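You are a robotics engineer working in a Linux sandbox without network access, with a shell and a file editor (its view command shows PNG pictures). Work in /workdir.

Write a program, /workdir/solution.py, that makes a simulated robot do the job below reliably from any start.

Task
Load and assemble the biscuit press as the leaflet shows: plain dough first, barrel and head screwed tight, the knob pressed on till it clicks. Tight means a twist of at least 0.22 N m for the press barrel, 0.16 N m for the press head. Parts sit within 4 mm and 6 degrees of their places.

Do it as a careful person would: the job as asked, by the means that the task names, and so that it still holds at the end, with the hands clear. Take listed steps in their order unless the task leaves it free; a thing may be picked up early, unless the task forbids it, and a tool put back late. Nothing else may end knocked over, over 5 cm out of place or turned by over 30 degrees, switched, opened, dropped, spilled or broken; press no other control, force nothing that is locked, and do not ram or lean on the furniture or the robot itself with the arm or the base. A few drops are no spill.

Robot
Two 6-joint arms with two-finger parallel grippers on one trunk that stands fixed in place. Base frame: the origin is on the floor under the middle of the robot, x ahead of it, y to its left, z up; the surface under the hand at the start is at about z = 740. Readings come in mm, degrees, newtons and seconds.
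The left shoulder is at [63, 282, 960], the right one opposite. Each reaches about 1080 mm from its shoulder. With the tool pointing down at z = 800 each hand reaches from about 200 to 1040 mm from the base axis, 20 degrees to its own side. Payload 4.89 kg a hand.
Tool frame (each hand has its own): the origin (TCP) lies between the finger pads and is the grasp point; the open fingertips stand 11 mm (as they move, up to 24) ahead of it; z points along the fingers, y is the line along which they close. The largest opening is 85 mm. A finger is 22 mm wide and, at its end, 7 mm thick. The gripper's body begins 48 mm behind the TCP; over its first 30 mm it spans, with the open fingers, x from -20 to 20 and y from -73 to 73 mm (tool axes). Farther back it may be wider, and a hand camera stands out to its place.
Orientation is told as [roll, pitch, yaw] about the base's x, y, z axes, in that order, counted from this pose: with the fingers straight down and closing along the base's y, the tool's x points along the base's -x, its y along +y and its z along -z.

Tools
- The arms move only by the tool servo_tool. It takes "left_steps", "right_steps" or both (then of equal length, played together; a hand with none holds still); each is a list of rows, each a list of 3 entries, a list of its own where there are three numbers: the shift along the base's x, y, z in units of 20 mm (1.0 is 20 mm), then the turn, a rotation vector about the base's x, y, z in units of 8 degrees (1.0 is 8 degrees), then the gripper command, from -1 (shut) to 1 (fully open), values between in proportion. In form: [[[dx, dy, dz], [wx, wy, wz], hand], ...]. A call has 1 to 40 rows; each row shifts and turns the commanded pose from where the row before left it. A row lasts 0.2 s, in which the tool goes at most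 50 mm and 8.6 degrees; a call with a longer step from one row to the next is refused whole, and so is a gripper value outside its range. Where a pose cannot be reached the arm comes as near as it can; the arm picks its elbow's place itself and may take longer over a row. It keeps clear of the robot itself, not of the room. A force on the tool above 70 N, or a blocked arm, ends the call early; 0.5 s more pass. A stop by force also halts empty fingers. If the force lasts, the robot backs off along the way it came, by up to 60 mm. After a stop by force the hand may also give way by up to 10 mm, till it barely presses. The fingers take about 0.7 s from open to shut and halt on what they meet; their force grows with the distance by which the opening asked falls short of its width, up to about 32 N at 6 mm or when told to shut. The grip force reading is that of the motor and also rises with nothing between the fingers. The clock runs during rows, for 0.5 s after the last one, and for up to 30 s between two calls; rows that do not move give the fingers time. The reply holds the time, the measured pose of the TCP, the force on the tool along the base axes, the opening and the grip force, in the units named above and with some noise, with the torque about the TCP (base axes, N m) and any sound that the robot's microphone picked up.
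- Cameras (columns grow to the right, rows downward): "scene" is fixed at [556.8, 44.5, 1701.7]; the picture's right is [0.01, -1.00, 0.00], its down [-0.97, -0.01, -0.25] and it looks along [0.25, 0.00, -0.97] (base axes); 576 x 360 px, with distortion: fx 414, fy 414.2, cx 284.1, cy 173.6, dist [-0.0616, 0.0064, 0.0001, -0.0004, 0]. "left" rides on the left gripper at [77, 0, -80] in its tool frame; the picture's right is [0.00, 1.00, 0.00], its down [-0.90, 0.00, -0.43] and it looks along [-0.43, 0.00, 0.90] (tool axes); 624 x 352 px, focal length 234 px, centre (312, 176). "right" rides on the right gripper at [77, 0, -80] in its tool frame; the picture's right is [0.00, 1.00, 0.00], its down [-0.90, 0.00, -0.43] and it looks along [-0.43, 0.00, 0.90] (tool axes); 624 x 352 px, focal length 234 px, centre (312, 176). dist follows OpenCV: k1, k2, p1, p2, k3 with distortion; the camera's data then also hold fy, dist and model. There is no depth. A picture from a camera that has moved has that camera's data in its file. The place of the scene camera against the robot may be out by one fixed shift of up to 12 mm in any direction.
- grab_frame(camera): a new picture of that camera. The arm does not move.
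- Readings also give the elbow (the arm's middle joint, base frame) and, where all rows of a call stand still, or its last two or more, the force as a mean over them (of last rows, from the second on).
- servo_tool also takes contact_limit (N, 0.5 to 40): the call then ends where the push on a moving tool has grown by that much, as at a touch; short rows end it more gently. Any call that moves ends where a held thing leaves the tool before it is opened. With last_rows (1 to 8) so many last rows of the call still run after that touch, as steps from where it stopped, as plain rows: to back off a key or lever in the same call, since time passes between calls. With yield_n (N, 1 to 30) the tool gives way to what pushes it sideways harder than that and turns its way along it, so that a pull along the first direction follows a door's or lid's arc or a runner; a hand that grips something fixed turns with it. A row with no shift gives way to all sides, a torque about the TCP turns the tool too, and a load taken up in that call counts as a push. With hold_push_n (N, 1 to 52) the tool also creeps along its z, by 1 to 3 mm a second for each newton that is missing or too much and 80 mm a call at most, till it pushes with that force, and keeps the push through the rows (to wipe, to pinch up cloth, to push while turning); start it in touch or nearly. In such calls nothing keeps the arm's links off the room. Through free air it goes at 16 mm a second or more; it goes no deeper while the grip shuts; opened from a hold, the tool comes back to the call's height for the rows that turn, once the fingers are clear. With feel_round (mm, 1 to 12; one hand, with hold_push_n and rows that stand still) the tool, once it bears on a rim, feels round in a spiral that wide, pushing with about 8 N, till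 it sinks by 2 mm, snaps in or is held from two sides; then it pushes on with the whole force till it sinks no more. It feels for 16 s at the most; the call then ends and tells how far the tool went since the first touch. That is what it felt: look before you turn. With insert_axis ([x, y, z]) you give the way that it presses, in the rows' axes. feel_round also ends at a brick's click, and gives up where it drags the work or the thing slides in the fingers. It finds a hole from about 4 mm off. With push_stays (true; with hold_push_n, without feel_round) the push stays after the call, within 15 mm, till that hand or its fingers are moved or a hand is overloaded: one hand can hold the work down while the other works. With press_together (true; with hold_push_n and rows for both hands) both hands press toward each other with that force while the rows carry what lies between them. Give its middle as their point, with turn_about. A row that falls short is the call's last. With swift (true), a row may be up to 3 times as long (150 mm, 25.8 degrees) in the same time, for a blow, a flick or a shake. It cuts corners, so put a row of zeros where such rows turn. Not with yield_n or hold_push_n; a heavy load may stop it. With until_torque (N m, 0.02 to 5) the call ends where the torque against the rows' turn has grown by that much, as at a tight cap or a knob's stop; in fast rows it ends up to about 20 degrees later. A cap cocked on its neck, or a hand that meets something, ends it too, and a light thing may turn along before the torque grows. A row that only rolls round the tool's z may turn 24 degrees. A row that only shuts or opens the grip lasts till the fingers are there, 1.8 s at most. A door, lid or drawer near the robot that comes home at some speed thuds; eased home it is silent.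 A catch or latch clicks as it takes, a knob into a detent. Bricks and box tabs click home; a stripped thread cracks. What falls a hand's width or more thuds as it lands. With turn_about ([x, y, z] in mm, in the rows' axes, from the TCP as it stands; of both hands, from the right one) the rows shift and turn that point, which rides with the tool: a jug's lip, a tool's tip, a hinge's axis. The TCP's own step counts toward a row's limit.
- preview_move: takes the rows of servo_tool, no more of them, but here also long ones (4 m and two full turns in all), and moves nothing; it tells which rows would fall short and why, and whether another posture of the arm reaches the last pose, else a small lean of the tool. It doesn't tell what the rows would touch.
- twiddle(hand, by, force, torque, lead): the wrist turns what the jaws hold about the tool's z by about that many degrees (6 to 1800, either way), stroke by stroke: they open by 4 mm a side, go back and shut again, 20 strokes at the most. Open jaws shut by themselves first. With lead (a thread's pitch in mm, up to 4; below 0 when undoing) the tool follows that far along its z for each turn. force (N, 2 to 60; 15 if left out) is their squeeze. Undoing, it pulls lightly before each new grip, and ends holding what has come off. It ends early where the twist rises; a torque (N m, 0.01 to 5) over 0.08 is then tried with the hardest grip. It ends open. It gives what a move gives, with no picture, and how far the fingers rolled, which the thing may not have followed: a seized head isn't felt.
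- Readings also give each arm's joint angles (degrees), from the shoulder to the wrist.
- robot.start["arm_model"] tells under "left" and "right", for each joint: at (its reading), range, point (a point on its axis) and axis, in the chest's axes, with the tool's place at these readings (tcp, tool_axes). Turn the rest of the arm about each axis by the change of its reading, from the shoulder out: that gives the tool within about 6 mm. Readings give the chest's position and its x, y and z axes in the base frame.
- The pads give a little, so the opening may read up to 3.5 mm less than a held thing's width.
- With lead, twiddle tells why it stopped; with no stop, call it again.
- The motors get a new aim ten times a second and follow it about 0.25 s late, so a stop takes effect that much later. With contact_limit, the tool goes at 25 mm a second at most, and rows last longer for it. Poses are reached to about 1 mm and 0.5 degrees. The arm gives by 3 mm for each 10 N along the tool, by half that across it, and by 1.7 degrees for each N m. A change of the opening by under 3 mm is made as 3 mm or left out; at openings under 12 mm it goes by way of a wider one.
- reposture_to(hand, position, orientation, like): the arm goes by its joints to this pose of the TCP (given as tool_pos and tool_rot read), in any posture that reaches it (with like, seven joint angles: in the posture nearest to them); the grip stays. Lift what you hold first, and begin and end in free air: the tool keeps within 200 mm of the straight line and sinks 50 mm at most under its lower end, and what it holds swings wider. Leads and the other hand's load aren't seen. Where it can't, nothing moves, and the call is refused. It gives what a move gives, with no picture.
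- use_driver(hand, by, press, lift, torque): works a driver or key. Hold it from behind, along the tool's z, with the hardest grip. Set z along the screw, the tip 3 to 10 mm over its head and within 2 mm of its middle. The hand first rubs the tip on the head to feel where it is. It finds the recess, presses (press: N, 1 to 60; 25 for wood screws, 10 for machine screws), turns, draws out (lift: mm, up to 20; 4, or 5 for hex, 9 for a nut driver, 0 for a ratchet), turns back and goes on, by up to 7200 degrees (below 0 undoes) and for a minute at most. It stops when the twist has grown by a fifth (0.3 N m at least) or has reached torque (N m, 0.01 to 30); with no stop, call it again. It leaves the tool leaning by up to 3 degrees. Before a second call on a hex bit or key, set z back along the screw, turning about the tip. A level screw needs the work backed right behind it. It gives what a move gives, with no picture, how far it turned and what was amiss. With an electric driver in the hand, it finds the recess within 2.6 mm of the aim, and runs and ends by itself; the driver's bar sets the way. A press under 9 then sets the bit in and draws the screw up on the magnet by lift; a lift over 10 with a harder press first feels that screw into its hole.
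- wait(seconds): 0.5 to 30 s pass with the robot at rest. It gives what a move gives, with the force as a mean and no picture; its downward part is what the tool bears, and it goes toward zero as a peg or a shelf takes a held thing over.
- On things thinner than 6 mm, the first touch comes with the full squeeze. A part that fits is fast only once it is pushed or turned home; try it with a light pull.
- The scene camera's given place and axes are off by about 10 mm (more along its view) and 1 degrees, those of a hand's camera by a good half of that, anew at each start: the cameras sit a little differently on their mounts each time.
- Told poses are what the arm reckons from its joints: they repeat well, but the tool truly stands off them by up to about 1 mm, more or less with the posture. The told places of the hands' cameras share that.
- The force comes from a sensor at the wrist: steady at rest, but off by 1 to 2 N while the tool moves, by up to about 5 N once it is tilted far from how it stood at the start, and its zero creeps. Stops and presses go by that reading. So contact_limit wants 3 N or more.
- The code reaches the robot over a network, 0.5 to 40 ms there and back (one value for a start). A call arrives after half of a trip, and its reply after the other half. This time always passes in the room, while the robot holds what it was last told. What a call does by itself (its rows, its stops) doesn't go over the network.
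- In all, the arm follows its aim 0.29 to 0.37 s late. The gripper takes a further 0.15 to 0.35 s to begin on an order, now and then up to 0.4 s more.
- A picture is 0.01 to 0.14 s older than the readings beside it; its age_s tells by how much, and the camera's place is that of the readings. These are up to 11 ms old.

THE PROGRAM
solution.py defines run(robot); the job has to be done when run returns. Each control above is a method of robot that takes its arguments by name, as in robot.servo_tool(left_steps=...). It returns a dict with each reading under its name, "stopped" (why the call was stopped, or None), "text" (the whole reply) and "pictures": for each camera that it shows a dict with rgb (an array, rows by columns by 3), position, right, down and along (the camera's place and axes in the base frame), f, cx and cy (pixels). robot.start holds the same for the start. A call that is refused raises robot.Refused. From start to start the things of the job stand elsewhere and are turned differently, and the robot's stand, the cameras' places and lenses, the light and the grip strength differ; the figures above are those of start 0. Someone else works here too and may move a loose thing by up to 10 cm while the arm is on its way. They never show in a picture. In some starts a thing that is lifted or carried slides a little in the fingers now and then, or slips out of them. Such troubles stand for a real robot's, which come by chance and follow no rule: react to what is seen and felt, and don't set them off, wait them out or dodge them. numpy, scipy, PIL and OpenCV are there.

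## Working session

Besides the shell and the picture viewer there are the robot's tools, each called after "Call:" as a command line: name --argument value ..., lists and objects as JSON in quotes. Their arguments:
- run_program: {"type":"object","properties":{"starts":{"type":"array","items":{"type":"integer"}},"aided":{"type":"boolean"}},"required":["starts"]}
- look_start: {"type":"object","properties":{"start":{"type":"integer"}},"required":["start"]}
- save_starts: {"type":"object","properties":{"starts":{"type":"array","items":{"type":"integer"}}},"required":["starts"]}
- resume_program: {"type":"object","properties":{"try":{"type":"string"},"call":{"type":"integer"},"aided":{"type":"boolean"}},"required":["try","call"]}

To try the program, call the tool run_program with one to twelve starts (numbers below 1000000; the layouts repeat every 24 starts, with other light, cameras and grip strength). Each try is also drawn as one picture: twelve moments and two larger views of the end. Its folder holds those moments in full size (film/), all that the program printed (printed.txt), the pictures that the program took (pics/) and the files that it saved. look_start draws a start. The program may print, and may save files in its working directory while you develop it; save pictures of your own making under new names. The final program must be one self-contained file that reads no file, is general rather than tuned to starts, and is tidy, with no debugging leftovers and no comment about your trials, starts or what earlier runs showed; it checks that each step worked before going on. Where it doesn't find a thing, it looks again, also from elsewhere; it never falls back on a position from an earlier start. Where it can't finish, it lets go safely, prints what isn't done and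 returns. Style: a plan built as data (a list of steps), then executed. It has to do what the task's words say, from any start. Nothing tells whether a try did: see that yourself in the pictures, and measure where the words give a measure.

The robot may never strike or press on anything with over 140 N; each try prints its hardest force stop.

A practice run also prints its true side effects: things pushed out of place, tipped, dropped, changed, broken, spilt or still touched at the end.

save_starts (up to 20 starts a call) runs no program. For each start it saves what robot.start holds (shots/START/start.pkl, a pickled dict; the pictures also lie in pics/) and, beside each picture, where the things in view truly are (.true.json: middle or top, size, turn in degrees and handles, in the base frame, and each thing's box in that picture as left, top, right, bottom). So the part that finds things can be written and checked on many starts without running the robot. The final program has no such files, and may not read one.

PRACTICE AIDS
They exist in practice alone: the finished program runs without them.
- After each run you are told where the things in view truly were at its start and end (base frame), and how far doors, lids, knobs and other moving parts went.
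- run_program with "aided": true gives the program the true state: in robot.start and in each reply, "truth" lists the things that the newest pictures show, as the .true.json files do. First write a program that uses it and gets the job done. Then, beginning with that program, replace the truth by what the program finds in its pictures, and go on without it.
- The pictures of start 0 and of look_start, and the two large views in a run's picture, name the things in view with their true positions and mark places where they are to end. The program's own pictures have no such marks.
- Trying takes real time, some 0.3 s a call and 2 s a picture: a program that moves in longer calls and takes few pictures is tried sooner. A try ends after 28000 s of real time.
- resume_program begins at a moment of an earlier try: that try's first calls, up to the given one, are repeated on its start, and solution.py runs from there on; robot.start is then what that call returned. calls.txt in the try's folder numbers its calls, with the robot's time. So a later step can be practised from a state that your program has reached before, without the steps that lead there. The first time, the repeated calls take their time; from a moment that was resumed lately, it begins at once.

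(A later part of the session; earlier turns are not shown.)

```bash
cd /workdir && cat dev/p5_crew.py
```

```text
# ------------------------------------------------------------------------------------ handling

@dataclass(frozen=True)
class Grip:
    width: float  # of the part between the pads
    height: float  # of the pads' contact above the part's underside
    depth: float  # how far the fingertips reach past that contact


@dataclass(frozen=True)
class Part:
    grips: tuple  # the first is for fitting it, all are for moving it
    lean: float  # how far the hand may lean while fitting it
    seat: float  # of its underside above the foot's underside
    soft: bool = False


LOG_GRIPS = (Grip(40.6, 26, 8), Grip(40.6, 19, 6))
PARTS = {
    "foot": Part((Grip(64.4, 22, 3.5),), 0, 0),
    "disc": Part((Grip(49.2, 1, 3), Grip(49.2, 1, 0.5)), 16, 16),
    "barrel": Part((Grip(48.8, 86, 14), Grip(48.8, 52, 8), Grip(48.8, 70, 8), Grip(48.8, 34, 8)), 0, 18),
    "plain": Part(LOG_GRIPS, 16, 18, soft=True),
    "cocoa": Part(LOG_GRIPS, 16, 53, soft=True),
    "piston": Part((Grip(22, 21, 5), Grip(42, 5, 3)), 16, 88),
    "head": Part((Grip(59.6, 8, 5), Grip(59.6, 11, 3), Grip(22, 21, 3)), 0, 109),
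    "rod": Part((Grip(10, 96, 11), Grip(10, 85, 3)), 40, 100),
    "knob": Part((Grip(35.7, 14, 9), Grip(35.7, 14, 4)), 0, 198),
}
HOVER = 70.0
ELBOW_ROOM = 12.0  # the least gap around a thing that is set down


@dataclass
class Hold:
    """A way to hold a thing."""
    hand: Hand
    thing: Thing  # in the tool frame
    pos: np.ndarray  # of the tool as it takes the thing
    rot: np.ndarray
    width: float
    opening: float  # around the thing, before and after
    lean: float  # of the tool against the thing's axis
    cost: float
    first_sight: Thing = None  # where the camera saw it as the fingers closed

    @property
    def soft(self):
        return PARTS[self.thing.name].soft

    def poses(self, underside, yaw, tilt=0.0):
        """Tool poses that put the middle of the thing's underside at a point."""
        rot = upright(yaw, tilt) @ turn(swing(self.thing.axis, -UP))
        return underside - rot @ self.thing.pos, rot


class Crew:
    """The two hands at work: looks around, moves clear of things, picks parts up and sets them down."""

    def __init__(self, robot):
        self.robot = robot
        self.hands = [Hand(robot, "left"), Hand(robot, "right")]
        self.scene = None
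        self.site = None  # where the press is to be built
        self.fitted = []  # the parts that are in the foot

    def other(self, hand):
        return self.hands[hand is self.hands[0]]

    def loose(self):
        return [name for name in SEARCH_ORDER if name not in self.fitted
                and not any(hand.hold and hand.hold.thing.name == name for hand in self.hands)]

    def seat(self, name):
        return self.scene.things["foot"].pos + PARTS[name].seat * UP

    def restack(self):
        if "foot" in self.scene.things:
            self.scene.things.update({name: Thing(name, self.seat(name)) for name in self.fitted})

    # moving

    def clearance(self, hand, pos, rot, opening, load=None, ignore=(), en_route=False):
        """The least gap at each of a stack of poses, en route also to the other arm; below zero if out of reach."""
        points = hand_points(round(opening))
        if load is not None:
            points = np.vstack([points, load.placed(load.shape.hull), load.placed(load.shape.skin)])
        pos = np.broadcast_to(pos, rot.shape[:-1])
        result = np.full(len(rot), -99.0)
        near = hand.kin.slack(pos, rot) > (-4 if en_route else 1)
        for chosen, radius in ((hand.kin.solve(pos[near], rot[near])[1], LINK_RADIUS),
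                               (points @ rot[near].transpose(0, 2, 1) + pos[near, None], 0)):
            gap = np.minimum(self.scene.gap(chosen, ignore, radius + 30) - radius,
                             4 * (chosen[..., 2] - radius - self.scene.floor(chosen, margin=5)))
            if en_route:
                gap = np.minimum(gap, self.other(hand).distance(chosen) - radius)
            result[near] = np.minimum(result[near] if radius == 0 else 99, gap.min(-1))
        return result

    def travel(self, hand, pos, rot, stride=None):
        """Takes a hand to a pose by way of the lowest height that is clear of everything."""
        load = hand.hold.thing if hand.hold else None
        opening = hand.opening if load else max(hand.opening, hand.asked)
        gaps = lambda poses: self.clearance(hand, *poses, opening, load, en_route=True)
        ends = [(hand.pos, hand.rot), (pos, rot)]
        at_ends = gaps([np.array(values) for values in zip(*ends)]) - 2
        lowest = max(hand.pos[2], pos[2], 930 if load is None and norm((pos - hand.pos)[:2]) > 150 else 0)
        for wanted, (lift, pull) in product((18, 6, 2), sorted(product((0, 30, 60, 100, 150, 200), (0, 60, 130)), key=sum)):
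            overhead = [(at_height(p - pull * unit((p - hand.kin.base)[:2].tolist() + [0]), lowest + lift), r) for p, r in ends]
            stops = [ends[0], *overhead, ends[1]]
            legs = [hand.route(a, b) for a, b in zip(stops, stops[1:])]
            needed = np.minimum((at_ends[0], at_ends.min() if norm(pos - hand.pos) < 40 else wanted, at_ends[1]), wanted)
            if all(leg is not None and gaps(leg).min() >= margin for leg, margin in zip(legs, needed)):
                break
        else:
            raise Trouble(f"the {hand.side} hand has no free way to {np.round(pos)}")
        for stop, before in zip(stops[1:], stops):
            if norm(stop[0] - before[0]) > 0.5 or stop is overhead[1]:
                hand.go(*stop, stride=25 if load else 40)
        hand.check_hold()

    def park(self, hand):
        middle = self.scene.board.pos[1]
        pos = np.array([500.0, np.clip(hand.sign * 420.0, middle - 450, middle + 290), 1060.0])
        if norm(hand.pos - pos) > 10:
            self.travel(hand, pos, upright(0))

    # looking

    def views(self, hand, poses):
        self.park(self.other(hand))
        hand.asked = FULL_OPENING
        pictures = []
        for pos, rot in poses:
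            pos = np.array(pos, float)
            if self.clearance(hand, pos, rot[None], FULL_OPENING)[0] > 20:
                self.travel(hand, pos, rot)
                pictures.append(hand.look())
        return pictures

    def overview(self):
        (x, y, _), pictures = self.scene.board.pos, []
        for hand in sorted(self.hands, key=lambda hand: -hand.pos[0]):
            side, over = hand.sign, (min(x - 40, 780), 0.7 * y + 110 * hand.sign)
            pictures += self.views(hand, [((x - 110, y + 150 * side, 1080), upright(0, 12)),
                                          ((*over, 1020), upright(90 * side)),
                                          ((*over, 1020), upright(-90 * side)),
                                          ((*over, 940), upright(-140 * side)),
                                          ((x - 80, y + 280 * side, 960), upright(0, 12))])
        return pictures

    def find_the_board(self):
        pictures = [Picture(self.robot.start["pictures"][hand.side], hand) for hand in self.hands]
        for height, lean in ((1100, 10), (1160, 20), (None, None)):
            board = find_board(pictures)
            if board:
                self.scene = Scene(board)
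                return
            for hand in self.hands if height else ():
                hand.go(np.array([620.0, 250.0 * hand.sign, height]), upright(0, lean))
                pictures.append(hand.look())
        raise Trouble("the board is not in sight")

    def survey(self):
        """Finds all loose things; the first time also the board and the cameras' true places."""
        if self.scene is None:
            self.find_the_board()
        scene, pictures = self.scene, self.overview()
        fresh = not scene.white
        if fresh:
            scene.calibrate(pictures, self.hands)
        self.search(self.loose(), pictures)
        if fresh:
            crisp = [thing for thing in scene.others() if thing.name in ("foot", "head", "piston", "disc", "barrel") and thing.tilt < 2]
            adjust([scene.board, *crisp], pictures, scene.others(), lambda thing: standing_at(round(thing.pos[2]))(thing),
                   (3, 2, 1.5, 1.5), self.hands)
        for hand in self.hands:
            missing = [name for name in self.loose() if name not in scene.things]
            if missing:
                x, y, _ = scene.board.pos
                pictures += self.views(hand, [((x + ahead, y + aside * hand.sign, 925), upright(yaw * hand.sign, 15))
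                                              for aside in (80, 230, 370) for ahead, yaw in ((-130, -30), (0, 30))])
                self.search(missing, pictures)

    def search(self, names, pictures):
        for name in [*names, *self.fitted * ("foot" in names)]:
            self.scene.things.pop(name, None)
        for name in sorted(names, key=SEARCH_ORDER.index):
            self.scene.search(name, pictures)
            self.restack()

    def known(self, name):
        if name not in self.scene.things:
            raise Trouble(f"the {name} is not in sight")
        return self.scene.things[name]

    def viewpoints(self, hand, thing):
        """Two close, slanting views of a thing from different sides."""
        yaw, lean, back = np.array(list(product(range(-165, 180, 15), (10, 30), (0, 45, 90)))).T
        rot = upright(yaw, lean)
        sight = rot @ hand.lens_axes[2]
        eye = thing.middle - (140 + back[:, None] + thing.shape.extent) * sight
        pos, skin = eye - rot @ LENS_PLACE, thing.placed(thing.shape.skin[::4])
        usable = np.flatnonzero(self.clearance(hand, pos, rot, FULL_OPENING) > 22)
        if not len(usable):
            return []
        hidden = np.array([sum(other.hides(skin, eye[k], 0).mean() for other in self.scene.others(thing.name)) for k in usable])
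        merit = (0.6 * lean - 0.08 * np.abs(yaw) - 0.6 * back)[usable] - 60 * hidden
        apart = np.degrees(np.arccos(np.clip(sight[usable] @ sight[usable].T, -1, 1)))
        pairs = merit + merit[:, None] + np.minimum(apart, 80)
        return [(pos[k], rot[k]) for k in usable[list(np.unravel_index(pairs.argmax(), pairs.shape))]]

    def close_views(self, thing):
        for hand in sorted(self.hands, key=lambda hand: norm(thing.pos - hand.kin.base) + 0.1 * norm(thing.pos - hand.pos)):
            poses = self.viewpoints(hand, thing)
            if poses:
                return self.views(hand, poses)
        raise Trouble(f"no camera gets near the {thing.name}")

    def inspect(self, name):
        """Looks closely at a thing, and at the whole table again if it or a neighbour has been moved."""
        scene, pictures = self.scene, self.close_views(self.known(name))
        self.search([name], pictures)
        if name not in scene.things or any(scene.gone(other, pictures) for other in scene.others(name, *self.fitted)):
            self.survey()
            self.search([name], self.close_views(self.known(name)))
        return self.known(name)

    # picking up and setting down

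    def holds(self, thing, grips, leans):
        """All ways to take a thing that are within reach and clear of its neighbours, best first."""
        frame = turn(swing(UP, thing.axis))
        yaw, lean = np.array(list(product(azimuth(thing.axis) * (thing.tilt > 3) + np.arange(0, 360, 15), leans))).T
        rot = frame @ upright(yaw, lean)
        usable = (rot[:, 2, 2] < -0.4) & (np.abs(rot[:, 2, 1]) < 0.13)
        rot, lean, found = rot[usable], lean[usable], []
        slant = np.degrees(np.arccos(np.minimum(-rot[:, 2, 2], 1)))
        for hand, (rank, grip) in product(self.hands, enumerate(grips)):
            pos = thing.pos + grip.height * thing.axis + (grip.depth - tip_length(grip.width)) * rot[:, :, 2]
            best = self.clearance(hand, pos, rot, grip.width, ignore=[thing.name]) > 1
            for play in (8.0, 4.0):
                opening, trying = min(grip.width + 2 * play, FULL_OPENING), np.flatnonzero(best)
                above = pos[trying] + np.array([0, 0.2, 0.45, 0.7, 1])[:, None, None] * HOVER * UP
                gap = np.min([self.clearance(hand, p, rot[trying], opening, ignore=[thing.name]) for p in above], 0)
                own = thing.distance(hand_points(round(opening)) @ rot[trying].transpose(0, 2, 1) + above[..., None, :]).min((0, 2), initial=9)
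                for k, room in zip(trying[(gap > 1.5) & (own > 1)], gap[(gap > 1.5) & (own > 1)]):
                    best[k] &= room < 4
                    cost = (max(slant[k], abs(lean[k])) + 4 * max(0, 9 - room) + 2 * (8 - play) + 2 * rank
                            + 0.02 * norm(hand.pos - pos[k]) + 0.02 * norm(turn_vector(rot[k] @ FINGERS_DOWN)))
                    found.append(Hold(hand, thing.seen_from(pos[k], rot[k]), pos[k], rot[k], grip.width, opening, lean[k], cost))
        return sorted(found, key=lambda hold: hold.cost)

    def pick(self, hold):
        hand, scene = hold.hand, self.scene
        thing = scene.things[hold.thing.name]
        self.park(self.other(hand))
        hand.asked = hold.opening
        self.travel(hand, hold.pos + HOVER * UP, hold.rot)
        picture, before = hand.look(), thing.pos.copy()
        adjust([thing], [picture], [scene.board, *scene.others()], only_shifted, (4, 2, 1.5))
        if norm(thing.pos - before) > 4 or scene.match(thing, [picture]) < GOOD_MATCH:
            raise Trouble(f"the {thing.name} is no longer where it was seen")
        pos = hold.pos + thing.pos - before
        hand.go(pos + 36 * UP, hold.rot)
        if hand.feel(pos - hand.pos, limit=5, stride=4) > 2.5:
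            raise Trouble(f"the fingers met something at the {thing.name}")
        hand.settle(pos, hold.rot)
        for opening in hold.width - np.array([-2.5, 3.5, 8.2]) if hold.soft else (0,):
            hand.grip(opening)
        held = hold.thing = thing.seen_from(hand.pos, hand.rot)
        held.nudge(held.middle * [0, -1, 0], swing(held.axis, held.axis * [1, 0, 1]))  # the pads square it up
        hand.hold = hold
        del scene.things[thing.name]
        hand.check_hold()
        hold.first_sight = self.sight_of_load(hand, hand.look())
        hand.go(hand.pos + HOVER * UP, hold.rot, stride=12)
        hand.check_hold()

    def sight_of_load(self, hand, picture):
        """Where a picture shows the held thing, in the tool frame."""
        expected = hand.hold.thing.carried(picture.tool_pos, picture.tool_rot)
        frame = np.kron(np.eye(2), picture.tool_rot.T) / np.array([2, 0.3, 4, 0.3, 4, 0.3])[:, None]
        between_pads = lambda thing: (frame, frame @ np.r_[expected.middle - thing.middle, swing(thing.axis, expected.axis)])
        thing = expected.copy()
        adjust([thing], [picture], [], between_pads, (8, 5, 3, 2, 1.5))
        return thing.seen_from(picture.tool_pos, picture.tool_rot)

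    def follow_load(self, hand, picture):
        """Keeps track of a thing that has slid in the fingers."""
        hold, now = hand.hold, self.sight_of_load(hand, picture)
        shift, spin = now.middle - hold.first_sight.middle, swing(hold.first_sight.axis, now.axis)
        if norm(shift) > 1.2 or norm(spin) > 3:
            hold.thing.nudge(shift, spin)
            hold.first_sight = now

    def release(self, hand, opening=None):
        hold, hand.hold = hand.hold, None
        hand.grip(opening or hold.opening)

    def places(self, hold, spots, tilt):
        """The best tool pose that sets a held thing down at one of these spots, or None."""
        hand, load = hold.hand, hold.thing
        yaw, sign = np.array(list(product(range(-180, 180, 15), (-1, 1) if tilt else (1,)))).T
        pos, rot = hold.poses(STILL, yaw, sign * tilt)
        points = load.placed(load.shape.hull) @ rot.transpose(0, 2, 1)
        pos = -(rot @ load.middle) * [1, 1, 0] - points[..., 2].min(1)[:, None] * UP
        for spot in spots:
            gap = np.min([self.clearance(hand, spot + pos + height * UP, rot, opening, carried, [load.name])
                          for height, opening, carried in ((0, hold.width, None), (0, hold.opening, None), (5, hold.width, load),
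                                                           (HOVER / 2, hold.opening, load), (HOVER, hold.opening, load))], 0)
            if gap.max() > 3:
                toward_arm = rot @ load.axis @ unit((hand.kin.base - spot) * [1, 1, 0])
                best = np.argmax(np.minimum(gap, 12) - 99 * (gap <= 3) + 10 * toward_arm - 0.01 * norm(turn_vector(rot @ hold.rot.T)))
                return spot + pos[best], rot[best]
        return None

    def set_down(self, hand, spots, tilt=0.0):
        name = hand.hold.thing.name
        for height in (40, 8):
            place = self.places(hand.hold, spots, tilt)
            if place is None:
                raise Trouble(f"there is no free place for the {name}")
            pos, rot = place
            self.travel(hand, pos + height * UP, rot)
            if height > 8:
                self.follow_load(hand, hand.look())
        hand.feel((pos[2] - (1 if hand.hold.soft else 5) - hand.pos[2]) * UP, limit=3)
        self.scene.things[name] = hand.load
        if name in TWO_ENDED:
            self.scene.tops[name] = hand.load.axis + 0.3 * UP
        self.release(hand)
        hand.go(hand.pos + HOVER * UP, rot, stride=15)

    def handy_spots(self, hand, name):
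        """Roomy places on the board near a hand and away from the press, the best first."""
        spots = self.scene.spots(name)
        room = np.min([np.full(len(spots), 50), *self.scene.room(name, spots).values()], 0)
        wish = np.array([self.scene.board.pos[0] - 90, 170.0 * hand.sign, BOARD_TOP])
        crowding = 0 if self.site is None else np.maximum(140 - norm(spots - self.site), 0)
        strain = 5 * np.maximum(15 - hand.kin.slack_over(spots, 940), 0)
        order = np.argsort(0.15 * norm(spots - wish) + crowding + strain - room)
        return spots[order[room[order] > ELBOW_ROOM]][:240:12]

    def relocate(self, thing, spots=None):
        """Stands a thing up at a handy place, or failing that lays it there with its top toward the arm."""
        holds = self.holds(thing, PARTS[thing.name].grips, np.arange(-135, 136, 15))
        for tilt in [0] + [90] * (thing.tilt > 45):
            for hold in [hold for hold in holds if abs(hold.lean) - tilt < 66][:30]:
                choice = self.handy_spots(hold.hand, thing.name) if spots is None else spots
                if self.places(hold, choice, tilt):
                    self.pick(hold)
                    self.set_down(hold.hand, choice, tilt)
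                    return
        raise Trouble(f"there is no way to take the {thing.name}")

    def pose_at_press(self, hold, rise):
        """A tool pose that has the held thing upright, so high over its seat, or None."""
        name = hold.thing.name
        pos, rot = hold.poses(self.seat(name), np.arange(-180, 180, 15))
        heights = (rise, rise + 15)
        gap = np.min([self.clearance(hold.hand, pos + h * UP, rot, hold.opening, ignore=[name, "foot", *self.fitted]) for h in heights], 0)
        slack = np.min([hold.hand.kin.slack(pos + h * UP, rot) for h in heights], 0)
        best = np.argmax(np.minimum(gap, 25) + np.minimum(slack, 15) - 0.02 * norm(turn_vector(rot @ hold.rot.T)))
        return (pos[best] + rise * UP, rot[best]) if gap[best] > 5 else None

    def fetch(self, name, rise):
        """Picks a part up the way that it is fitted, standing it up first where that is needed."""
        part = PARTS[name]
        for _ in range(6):
            thing = self.inspect(name)
            if thing.tilt < 5:
                for hold in self.holds(thing, part.grips[:1], np.arange(-part.lean, part.lean + 1, 8))[:30]:
                    if self.pose_at_press(hold, rise):
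                        self.pick(hold)
                        return hold.hand
            self.relocate(thing)
        raise Trouble(f"the {name} does not stay upright")
```

```bash
cd /workdir && cat dev/p6_steps.py && cat dev/x_debug.py
```

```text
# --------------------------------------------------------------------------------- the assembly

WORK_HEIGHT = 1040.0  # the highest that a hand works over the press
STANDOFF = 110.0  # from where a steadying hand comes in
THREAD_LENGTH = 7.5
SCREW_PUSH = 12.0
TWIST_MARGIN = 0.05  # N m, for the noise of the torque reading


def rim_height(crew):
    """The height of the top of what is built so far."""
    return max(thing.pos[2] + thing.shape.height for thing in crew.scene.others() if thing.name in ("foot", *crew.fitted))


def sight_press(crew, picture):
    """Corrects the place of the press by its topmost part."""
    scene = crew.scene
    top = max((crew.known(name) for name in ("foot", *crew.fitted)), key=lambda thing: thing.pos[2] + thing.shape.height).copy()
    load = [hand.load for hand in crew.hands if hand.hold]
    before = top.pos.copy()
    adjust([top], [picture], [*scene.others(), *load], only_shifted, (6, 4, 2, 1.5))
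    edges = picture.edges(top, [*scene.others(), *load], 2)
    if edges is None or edges.support < 0.25 * edges.length.sum():
        raise Trouble("the press is no longer where it was seen")
    scene.things["foot"].nudge(top.pos - before)
    crew.restack()


def look_into_press(crew, hand):
    """A picture from straight over the press, with the hand beside it."""
    lens = at_height(crew.known("foot").pos, rim_height(crew) + 135)
    rot = upright(np.arange(-180, 180, 15))
    pos = lens - rot @ (LENS_PLACE + [-8, 0, 0])
    load = hand.hold.thing if hand.hold else None
    if load:
        pos[:, 2] = max(pos[0, 2], hand.pos[2] - 20)
    gap = crew.clearance(hand, pos, rot, hand.opening, load)
    best = np.argmax(np.minimum(gap, 20) - 0.05 * norm(turn_vector(rot @ hand.rot.T)))
    crew.travel(hand, pos[best], rot[best])
    picture = hand.look()
    sight_press(crew, picture)
    return picture


def bring_over(crew, hand, gap=4.0):
    """Brings the held part upright just over the top of the press, by sight."""
    hold = hand.hold
    drop = rim_height(crew) - crew.seat(hold.thing.name)[2]
    place = crew.pose_at_press(hold, drop + 30)
    if place is None:
        raise Trouble(f"the {hold.thing.name} cannot be brought to the press")
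    crew.travel(hand, *place)
    picture = hand.look()
    crew.follow_load(hand, picture)
    sight_press(crew, picture)
    yaw = azimuth(-(place[1] @ turn(swing(hold.thing.axis, -UP)).T)[:, 0])
    hand.settle(*hold.poses(crew.seat(hold.thing.name) + (drop + gap) * UP, yaw))


def lower_in(crew, hand, depth, slack):
    """Lowers the held part until its underside is so deep under the press's top, trying a little aside if it is caught."""
    goal, centre, rot = rim_height(crew) - depth, hand.pos.copy(), hand.rot
    for aside in [STILL] + [0.8 * heading(angle) for angle in (0, 120, 240)] + [1.5 * heading(angle) for angle in (60, 180, 300)]:
        if aside.any():
            hand.shift((centre[2] - hand.pos[2]) * UP)
            hand.settle(centre + aside, rot)
        if hand.feel((goal - hand.load.pos[2]) * UP, limit=3) < slack:
            return
    hand.shift((centre[2] + 15 - hand.pos[2]) * UP)
    raise Trouble(f"the {hand.hold.thing.name} does not go in")


def leave(crew, hand, opening=None):
    """Lets go of a part in the press and lifts the hand off it."""
    crew.fitted.append(hand.hold.thing.name)
    crew.release(hand, opening)
    crew.restack()
    hand.go(hand.pos + 45 * UP, hand.rot, stride=12)


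def touch_top(crew, hand, name, aside=STILL):
    """How far a fitted part stands above its seat, as felt with the shut fingertips."""
    thing = crew.known(name)
    top = thing.pos + thing.shape.height * UP + aside
    hand.grip(0)
    over = at_height(top, rim_height(crew) + 22) - tip_length(0) * hand.rot[:, 2]
    crew.travel(hand, over, hand.rot)
    hand.feel((top[2] - 4 - hand.tips[2]) * UP, limit=3)
    high = hand.tips[2] - top[2] - 11 * abs(hand.rot[2, 0])
    hand.go(over + 15 * UP, hand.rot)
    return high


def steadying_pose(crew, point, width, hands, ignore):
    """A hand, and a nearly level pose of it, that grips the press on its axis while the other works above, facing it."""
    yaw, lean = np.array(list(product(range(-180, 180, 5), (-75, -82)))).T
    rot = upright(yaw + 180, lean)
    pos = point - (tip_length(width) - 9) * rot[:, :, 2]
    merits = []
    for hand in hands:
        way = [pos - share * STANDOFF * rot[:, :, 2] for share in (0, 0.25, 0.5, 0.75, 1)]
        gap = np.min([crew.clearance(hand, p, rot, min(width + 30, FULL_OPENING), ignore=ignore) for p in way], 0)
        slack = np.min([hand.kin.slack(p, rot) for p in way]
                       + [crew.other(hand).kin.slack(point + 80 * UP, upright(yaw + spin)) for spin in range(140, 201, 10)], 0)
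        merits.append(np.where((gap > 3) & (slack > 1), np.minimum(gap, 15) + np.minimum(slack, 12) - 0.1 * lean, -99))
    which, best = np.unravel_index(np.argmax(merits), np.shape(merits))
    if merits[which][best] < 0:
        raise Trouble("no hand can get at the press to steady it")
    return hands[which], pos[best], rot[best]


@contextmanager
def steadied(crew, hand, pos, rot, width):
    """Holds the press from the side with this hand while the block runs."""
    hand.asked = min(width + 30, FULL_OPENING)
    crew.travel(hand, pos - STANDOFF * rot[:, 2], rot)
    try:
        hand.go(pos - 45 * rot[:, 2], rot, stride=15)
        if hand.feel(pos - hand.pos, limit=5, stride=4) > 3:
            raise Trouble("the steadying hand met something")
        hand.settle(pos, rot)
        idle = hand.force
        hand.grip(0)
        if abs(hand.opening - width) > 4:
            raise Trouble("the steadying hand has not got the press")
        hand.rest()
        hand.shift(rot[:, 1] * np.clip(GIVE * (hand.force - idle) @ rot[:, 1], -2, 2))
        yield
    finally:
        hand.grip(width + 30)
        hand.go(pos - STANDOFF * rot[:, 2], rot, stride=15)


def choose_site(crew, foot):
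    """The best place for the press that both hands reach from above, and the parts that are in the way there."""
    spots = crew.scene.spots("foot")
    if foot.tilt < 3 and norm(spots - foot.pos).min() < 9:
        spots = np.vstack([foot.pos, spots])
    slack = np.min([hand.kin.slack_over(spots, WORK_HEIGHT) for hand in crew.hands], 0)
    room = crew.scene.room("foot", spots)
    cost = 999 * (slack < 2) + 2 * np.maximum(14 - slack, 0) + 0.1 * np.abs(spots[:, 1]) + 12 * (norm(spots - foot.pos) > 0)
    for name, gap in room.items():
        cost += 0.3 * np.clip(45 - gap, 0, 45 - ELBOW_ROOM) + (gap < ELBOW_ROOM) * 25 if name in PARTS else 999 * (gap < 25) + np.maximum(50 - gap, 0)
    best = cost.argmin()
    return spots[best], [name for name, gap in room.items() if gap[best] < ELBOW_ROOM]


def set_up(crew, name):
    """Stands the foot where both hands can work on it, and sharpens both cameras' places on it."""
    for _ in range(8):
        foot = crew.inspect(name)
        crew.site, in_the_way = choose_site(crew, foot)
        for other in in_the_way:
            crew.relocate(crew.inspect(other))
        if norm(crew.site - foot.pos) < 8 and foot.tilt < 3:
            break
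        if not in_the_way:
            crew.relocate(foot, [crew.site])
    else:
        raise Trouble("the foot does not stay where it is put")
    for hand in sorted(crew.hands, key=lambda hand: norm(hand.pos - foot.pos)):
        yaws = np.array([-120, -40, 40, 120]) + 15 * hand.sign
        pictures = crew.views(hand, [(foot.pos + height * UP - aside * rot[:, 0], rot) for rot in upright(yaws)
                                     for height, aside in ((90, 0), (110, 60))])
        if crew.scene.fit(foot, pictures) < GOOD_MATCH:
            raise Trouble("the foot is no longer where it was seen")
        adjust([foot], pictures, crew.scene.others(), standing_at(BOARD_TOP), (3, 2, 1.5, 1.5), [hand])


def lay_in(crew, name):
    """Lets the disc fall into the foot from just over the rim, and feels that it lies flat."""
    if name not in crew.fitted:
        hand = crew.fetch(name, 14)
        bring_over(crew, hand, gap=8)
        hand.feel((rim_height(crew) - 2 - hand.tips[2]) * UP, limit=3)
        leave(crew, hand)
    hand = nearest_hand(crew)
    for aside in [STILL] + [9 * heading(angle) for angle in (0, 90, 180, 270)] + [STILL]:
        high = touch_top(crew, hand, name, aside)
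        if high < -2.5:
            crew.fitted.remove(name)
            raise Trouble("the disc is not in the foot")
        if high < 1.5 and not aside.any():
            return
    raise Trouble("the disc does not lie flat")


def nearest_hand(crew):
    """The hand that is at the press; with none there, one is brought over it."""
    foot = crew.known("foot")
    hand = min(crew.hands, key=lambda hand: norm(hand.pos - foot.pos))
    crew.park(crew.other(hand))
    if norm((hand.pos - foot.pos)[:2]) > 20:
        look_into_press(crew, hand)
    return hand


def fill_in(crew, name, hues):
    """Lowers a log of dough into the barrel, lets it slide down, and looks that it is there."""
    if name not in crew.fitted:
        hand = crew.fetch(name, 85)
        bring_over(crew, hand)
        lower_in(crew, hand, depth=hand.tips[2] - hand.load.pos[2] - 4, slack=5)
        leave(crew, hand)
    hand = nearest_hand(crew)
    picture, mouth = look_into_press(crew, hand), at_height(crew.seat(name), rim_height(crew))
    inside = mouth + [radius * heading(angle) for radius in (5, 10, 15) for angle in range(0, 360, 15)]
    if not crew.scene.tinted(picture, inside, hues):
        crew.fitted.remove(name)
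        raise Trouble(f"the {name} dough is not to be seen in the barrel")


def sink_in(crew, name):
    """Lets the piston slide down the barrel, and feels that it rests on both logs."""
    if name not in crew.fitted:
        hand = crew.fetch(name, 5)
        bring_over(crew, hand)
        lower_in(crew, hand, depth=11, slack=4)
        leave(crew, hand, opening=30)
    high = touch_top(crew, nearest_hand(crew), name)
    if high < -3:
        crew.fitted.remove(name)
    if abs(high) > 3:
        raise Trouble(f"the piston stands {high:+.0f} mm off its place")


def stick_in(crew, name):
    """Lowers the rod through the head until it rests in the piston."""
    hand = crew.fetch(name, 10)
    bring_over(crew, hand)
    lower_in(crew, hand, depth=rim_height(crew) - crew.seat(name)[2] + 1, slack=4)
    leave(crew, hand)
    look_into_press(crew, hand)


def screw_on(crew, name):
    """Sets a threaded part on and runs it down in strokes until it seats."""
    hand = crew.fetch(name, THREAD_LENGTH)
    bring_over(crew, hand)
    hold = hand.hold
    if norm(hold.thing.pos[:2]) > 1.5 or hold.thing.tilt < 177:
        raise Trouble(f"the {name} sits askew in the fingers")
    centre = crew.seat(name)
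    hand.roll(hand.room_to_roll(1))
    rot = upright(yaw_and_tilt(hand.rot)[0])
    hand.settle(at_height(centre - rot @ hold.thing.pos, hand.pos[2]), rot)
    if hand.feel((centre[2] + THREAD_LENGTH - 4 - hand.load.pos[2]) * UP, limit=4, stride=1) < 1:
        hand.shift(30 * UP)
        crew.set_down(hand, crew.handy_spots(hand, name))
        if name in TWO_ENDED:
            crew.scene.tops[name] = -UP
        raise Trouble(f"this end of the {name} meets no thread")
    sunk = turned = 0.0
    while turned < 5 * 360:
        hand.play([(STILL, STILL)] * 4, hold_push_n=SCREW_PUSH)
        height, stroke = hand.pos[2], min(hand.room_to_roll(-1), 320)
        seated = not hand.roll(-stroke, stride=10, hold_push_n=SCREW_PUSH, until_torque=0.15)
        sunk, turned = sunk + height - hand.pos[2], turned + stroke
        hand.check_hold()
        if not seated:
            hand.shift(GIVE * SCREW_PUSH * UP)
        if seated or (turned > 600 and sunk < 1):
            break
        hand.grip(hold.opening)
        hand.roll(hand.room_to_roll(1))
        hand.grip(0)
    if sunk < THREAD_LENGTH - 2.5:
        unscrew(hand, turned)
        raise Trouble(f"the {name} has not run down its thread")
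    crew.scene.things["foot"].pos[:2] = hand.pos[:2]
    leave(crew, hand)


def unscrew(hand, angle):
    """Backs a part out of a thread that it has not taken well, and lifts it off."""
    while angle > 0:
        hand.grip(hand.hold.opening)
        hand.roll(-hand.room_to_roll(-1))
        hand.grip(0)
        stroke = hand.room_to_roll(1)
        hand.roll(stroke, stride=10)
        hand.shift(1.5 * UP)
        angle -= stroke
    hand.shift(30 * UP)


def twist(hand, tight, idle):
    """Turns in small steps until the twist is well over what counts as tight; returns the most reached."""
    most, stalled = 0.0, 0
    for _ in range(int(hand.room_to_roll(-1) / 2)):
        hand.play([(STILL, -(2 if most < 0.6 * tight else 1) * UP)] + [(STILL, STILL)] * 2)
        now = hand.torque[2] - idle
        most, stalled = max(most, now), (stalled + 1) * (now < most + 0.02)
        if most > tight + 0.12 or (most > tight + TWIST_MARGIN and stalled > 3):
            break
    return most


def tighten(crew, name, tight, against, height, width, lift):
    """Turns a part tight while the other hand holds the part that it is screwed to."""
    grip, press = PARTS[name].grips[0], ["foot", *crew.fitted]
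    point = lambda: crew.seat(against) + (height + lift) * UP
    helper, _, side_rot = steadying_pose(crew, point(), width, sorted(crew.hands, key=lambda hand: -norm(hand.pos - point())), press)
    driver = crew.other(helper)
    crew.park(helper)
    rot = upright(azimuth(side_rot[:, 2]) + 190)
    place = lambda: crew.seat(name) + (grip.height - grip.depth + tip_length(grip.width)) * UP
    driver.asked = grip.width + 16
    crew.travel(driver, place() + 60 * UP, rot)
    sight_press(crew, driver.look())
    if driver.feel(place() - driver.pos, limit=5, stride=4) > 3:
        raise Trouble(f"the fingers met something at the {name}")
    driver.settle(place(), rot)
    driver.grip(0)
    try:
        if abs(driver.opening - grip.width) > 4:
            raise Trouble(f"the {name} is not between the fingers")
        driver.shift(lift * UP, stride=8)
        driver.rest(5)
        idle = driver.torque[2]
        helper, pos, side_rot = steadying_pose(crew, point(), width, [helper], press)
        with steadied(crew, helper, pos, side_rot, width):
            reached = twist(driver, tight, idle)
    finally:
        if lift:
            driver.feel(-(lift + 4) * UP, limit=4, stride=3)
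        driver.grip(grip.width + 16)
        driver.go(driver.pos + 60 * UP, driver.rot, stride=15)
    crew.park(helper)
    if reached < tight + TWIST_MARGIN:
        raise Trouble(f"the {name} took only {reached:.2f} N m")
    print(f"{name} tightened with {reached:.2f} N m")


def snap_on(crew, name):
    """Sets the knob on the rod; the other hand then pushes the rod up into it, which spares the dough."""
    hand = crew.fetch(name, 10)
    helper = crew.other(hand)
    _, _, side_rot = steadying_pose(crew, crew.seat("rod") + 62 * UP, 10, [helper], ["foot", *crew.fitted])
    bring_over(crew, hand)
    rot = upright(azimuth(side_rot[:, 2]) + 180) @ turn(swing(hand.hold.thing.axis, -UP))
    hand.go(hand.pos + 10 * UP, hand.rot)
    hand.settle(crew.seat(name) + 17 * UP - rot @ hand.hold.thing.pos, rot)
    lower_in(crew, hand, depth=10, slack=4)
    _, pos, side_rot = steadying_pose(crew, crew.seat("rod") + 62 * UP, 10, [helper], ["foot", *crew.fitted])
    with steadied(crew, helper, pos, side_rot, 10):
        helper.sounds.clear()
        risen = 0
        while risen < 26 and not any("snap" in sound or "click" in sound for sound in helper.sounds):
            helper.shift(2 * UP)
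            risen += 2
        clicked = risen < 26
        helper.shift(2 * UP)
        helper.shift(-(risen - 3) * UP, stride=3)
    if not clicked:
        raise Trouble("the knob did not click")
    leave(crew, hand)


@dataclass(frozen=True)
class Step:
    words: str
    action: Callable
    part: str
    details: dict = field(default_factory=dict)


PLAN = [
    Step("stand the foot within reach", set_up, "foot"),
    Step("lay the disc in the foot", lay_in, "disc"),
    Step("screw the barrel on", screw_on, "barrel"),
    Step("tighten the barrel", tighten, "barrel", dict(tight=0.22, against="foot", height=25, width=64.4, lift=50)),
    Step("load the plain dough", fill_in, "plain", dict(hues=(40, 100))),
    Step("load the cocoa dough", fill_in, "cocoa", dict(hues=(-10, 40))),
    Step("put the piston in", sink_in, "piston"),
    Step("screw the head on", screw_on, "head"),
    Step("tighten the head", tighten, "head", dict(tight=0.16, against="barrel", height=60, width=48.8, lift=0)),
    Step("put the rod in", stick_in, "rod"),
    Step("press the knob on", snap_on, "knob"),
]
ATTEMPTS = 5


def free_hands(crew):
    """Sets down whatever is held and draws both hands back."""
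    for hand in sorted(crew.hands, key=lambda hand: -hand.pos[2]):
        try:
            hand.go(hand.pos + 25 * UP, hand.rot, stride=8)
            if hand.hold:
                crew.set_down(hand, crew.handy_spots(hand, hand.hold.thing.name))
        except Trouble as trouble:
            print(f"while drawing back: {trouble}")
        if not hand.hold:
            hand.grip(max(hand.asked, hand.opening + 10))


def carry_out(crew, step):
    for attempt in range(ATTEMPTS):
        try:
            if attempt or crew.scene is None:
                crew.survey()
            step.action(crew, step.part, **step.details)
            return True
        except (Trouble, crew.robot.Refused) as trouble:
            print(f"{step.words}: {trouble}")
            free_hands(crew)
    return False


def run(robot):
    crew = Crew(robot)
    todo = list(PLAN)
    while todo and carry_out(crew, todo[0]):
        print(f"done: {todo.pop(0).words}")
    for step in todo:
        print(f"NOT DONE: {step.words}")
    for hand in sorted(crew.hands, key=lambda hand: -hand.pos[2]) if crew.scene else ():
        try:
            crew.park(hand)
        except Trouble as trouble:
            print(f"while drawing back: {trouble}")


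# ================================================================== DEBUG HARNESS (not in the final file)
import pickle, time, traceback
NAMES={'foot':'biscuit press foot','disc':'star disc','plain':'plain dough log','cocoa':'cocoa dough log','piston':'press piston','rod':'press rod','barrel':'press barrel','head':'press head','knob':'press knob','holder':'beech holder'}
D=dict(T={},t=0,n=0,pics=[],crew=None,last={})
LOG=open('log.txt','w')
def log(*a):
    LOG.write(f"[{D['n']} t{D['t']:.0f}] "+' '.join(str(np.round(x,2).tolist()) if isinstance(x,(np.ndarray,float)) else str(x) for x in a)+'\n'); LOG.flush()
class Spy:
    def __init__(s,r): s.r=r; s.start=r.start; s.Refused=r.Refused; s.see(r.start)
    def see(s,rep):
        t=rep.get('truth') or []
        if isinstance(t,dict): t=t.get('things',t)
        D['last']={o['name']:o for o in t}
        for o in t:
            old=D['T'].get(o['name']); c=D['crew']
            held=[NAMES[h.hold.thing.name] for h in c.hands if h.hold] if c else []
            if old and o['name'] not in held and norm(np.subtract(old['centre'],o['centre']))>4 and 'door' not in o['name']: log('  truth moved',o['name'],old['centre'],o['centre'],o.get('tilt'))
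            D['T'][o['name']]=o
    def servo_tool(s,**k):
        rep=s.r.servo_tool(**k); D['n']+=1; D['t']=rep['time_s']; side='left' if 'left_steps' in k else 'right'
        ex=[l for l in rep['text'].splitlines() if l.startswith('heard')]
        rows=k[side+'_steps']; opts={a:b for a,b in k.items() if 'steps' not in a}
        if rep.get('stopped') or ex or opts or D.get('verbose'): log('   ',side[0],len(rows),np.sum([r[0] for r in rows],0)*20,opts,rep[side+'_tool_pos'],'F',rep[side+'_contact_force'],'T',rep[side+'_torque'][2],'w',rep[side+'_gripper_width'],rep[side+'_grasp_force'],(rep.get('stopped') or '')[8:75],ex)
        return rep
    def grab_frame(s,**k):
        rep=s.r.grab_frame(**k); D['n']+=1; s.see(rep); return rep
def err(t):
    o=D['T'].get(NAMES[t.name])
    return '?' if not o else f"err {np.round(t.middle-o['centre'],1).tolist()} tilt {t.tilt:.1f}/{o['tilt']}"
def wrap(owner,name,after=None,before=None):
    f=owner[name] if isinstance(owner,dict) else getattr(owner,name)
    def g(*a,**k):
        b=before(*a,**k) if before else None
        r=f(*a,**k)
        if after: after(r,b,*a,**k)
        return r
    if isinstance(owner,dict): owner[name]=g
    else: setattr(owner,name,g)
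def keep(p,b,hand):
    c=D['crew']; p.k=len(D['pics'])
    D['pics'].append(dict(n=D['n'],side=hand.side,rgb=cv2.imencode('.png',np.ascontiguousarray(p.rgb))[1],f=p.focal,cx=p.centre[0]+.5,cy=p.centre[1]+.5,axes=p.told_axes,pos=hand.pos,opening=hand.opening,lens_axes=hand.lens_axes,fix=hand.lens_fix,truth=dict(D['T']),
      things={k:(t.pos.copy(),t.rot.copy()) for k,t in c.scene.things.items()} if c.scene else {},board=(c.scene.board.pos,c.scene.board.rot) if c.scene else None,white=dict(c.scene.white) if c.scene else None,hold=hand.hold and (hand.hold.thing.name,hand.hold.thing.pos.copy(),hand.hold.thing.rot.copy())))
wrap(Hand,'look',keep)
wrap(Crew,'__init__',lambda r,b,c,robot:D.update(crew=c))
def searched(r,b,sc,name,pics):
    t=sc.things.get(name); o=D['T'].get(NAMES[name])
    if len(pics)>4 and t and o and norm((t.middle-o['centre'])[:2])<2.5 and abs(t.tilt-o['tilt'])<5: return
    log('search',name,[p.k for p in pics][:1],len(pics),'MISSING' if t is None else f'{np.round(t.middle).tolist()} {err(t)} m={sc.match(t,pics):.2f}',f'{time.process_time()-b:.1f}s')
wrap(Scene,'search',searched,lambda *a:time.process_time())
wrap(Crew,'pick',lambda r,b,c,h:log('picked w',h.hand.opening,'in hand',h.thing.pos,h.thing.axis),lambda c,h:log('pick',h.thing.name,h.hand.side,h.pos,'yaw',round(yaw_and_tilt(h.rot)[0]),'slant',round(norm(yaw_and_tilt(h.rot)[1])),'lean',h.lean,'open',h.opening,'cost',h.cost))
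def sol(r,b,c,hand,p):
    h=hand.hold.thing; o=D['last'].get(NAMES[h.name]); w=h.carried(p.tool_pos,p.tool_rot)
    log('  load',h.name,'pic',p.k,'seen-exp',r.middle-h.middle,swing(h.axis,r.axis),'true-exp',None if not o else (o['centre']-w.middle)@p.tool_rot,o and o['tilt'],'col',[(int((o>0).sum()),int((o!=0).sum())) for o in [c.scene.odds_on(r.carried(p.tool_pos,p.tool_rot),[p])]])
wrap(Crew,'sight_of_load',sol)
wrap(Crew,'set_down',lambda r,b,c,h,*a:log('set down',b,c.scene.things[b].pos,c.scene.things[b].tilt),lambda c,h,*a:h.hold.thing.name)
G=globals()
wrap(G,'sight_press',lambda r,b,c,p:log('  press pic',p.k,p.hand.side[0],c.scene.things['foot'].pos[:2],'shift',(c.scene.things['foot'].pos-b)[:2],err(c.scene.things['foot'])),lambda c,p:c.scene.things['foot'].pos.copy())
wrap(G,'touch_top',lambda r,b,c,h,n,*a:log('touch',n,float(r)))
wrap(G,'steadying_pose',lambda r,b,*a:log('steady',r[0].side,r[1],round(azimuth(r[2][:,2])),round(angle_between(r[2][:,2],-UP)),r[0].kin.solve(r[1],r[2])[0].round()))
wrap(G,'twist',lambda *a:D.update(verbose=False),lambda *a:D.update(verbose=True))
wrap(G,'carry_out',lambda r,b,c,s:(log('== end',s.words,r,f'cpu {time.process_time()-b:.0f}s',*[h.lens_fix for h in c.hands if s.part=='foot']),D.update(verbose=False)),lambda c,s:(D.update(verbose=s.part=='knob' and False),time.process_time())[1])
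wrap(G,'free_hands',None,lambda c:log('!! TROUBLE',traceback.format_exc().strip().splitlines()[-1]))
wrap(Scene,'gone',lambda r,b,sc,t,ps:r and log('gone?',t.name,[p.k for p in ps]))
def tint(r,b,sc,p,pts,c):
    rgb=p.sample(p.rgb,p.project(pts)).mean(0)/sc.white[p.hand.side]; t=-np.diff(rgb)/rgb.sum(); log('tint pic',p.k,c,r,rgb,float(norm(t)),round(azimuth(t)))
wrap(Scene,'tinted',tint)
wrap(Crew,'survey',None,lambda c:log('survey'))
_run=run
def run(robot):
    try: _run(Spy(robot))
    except Exception: log(traceback.format_exc()); print(traceback.format_exc()[-600:])
    finally: pickle.dump(D['pics'],open('pics.pkl','wb'))
```

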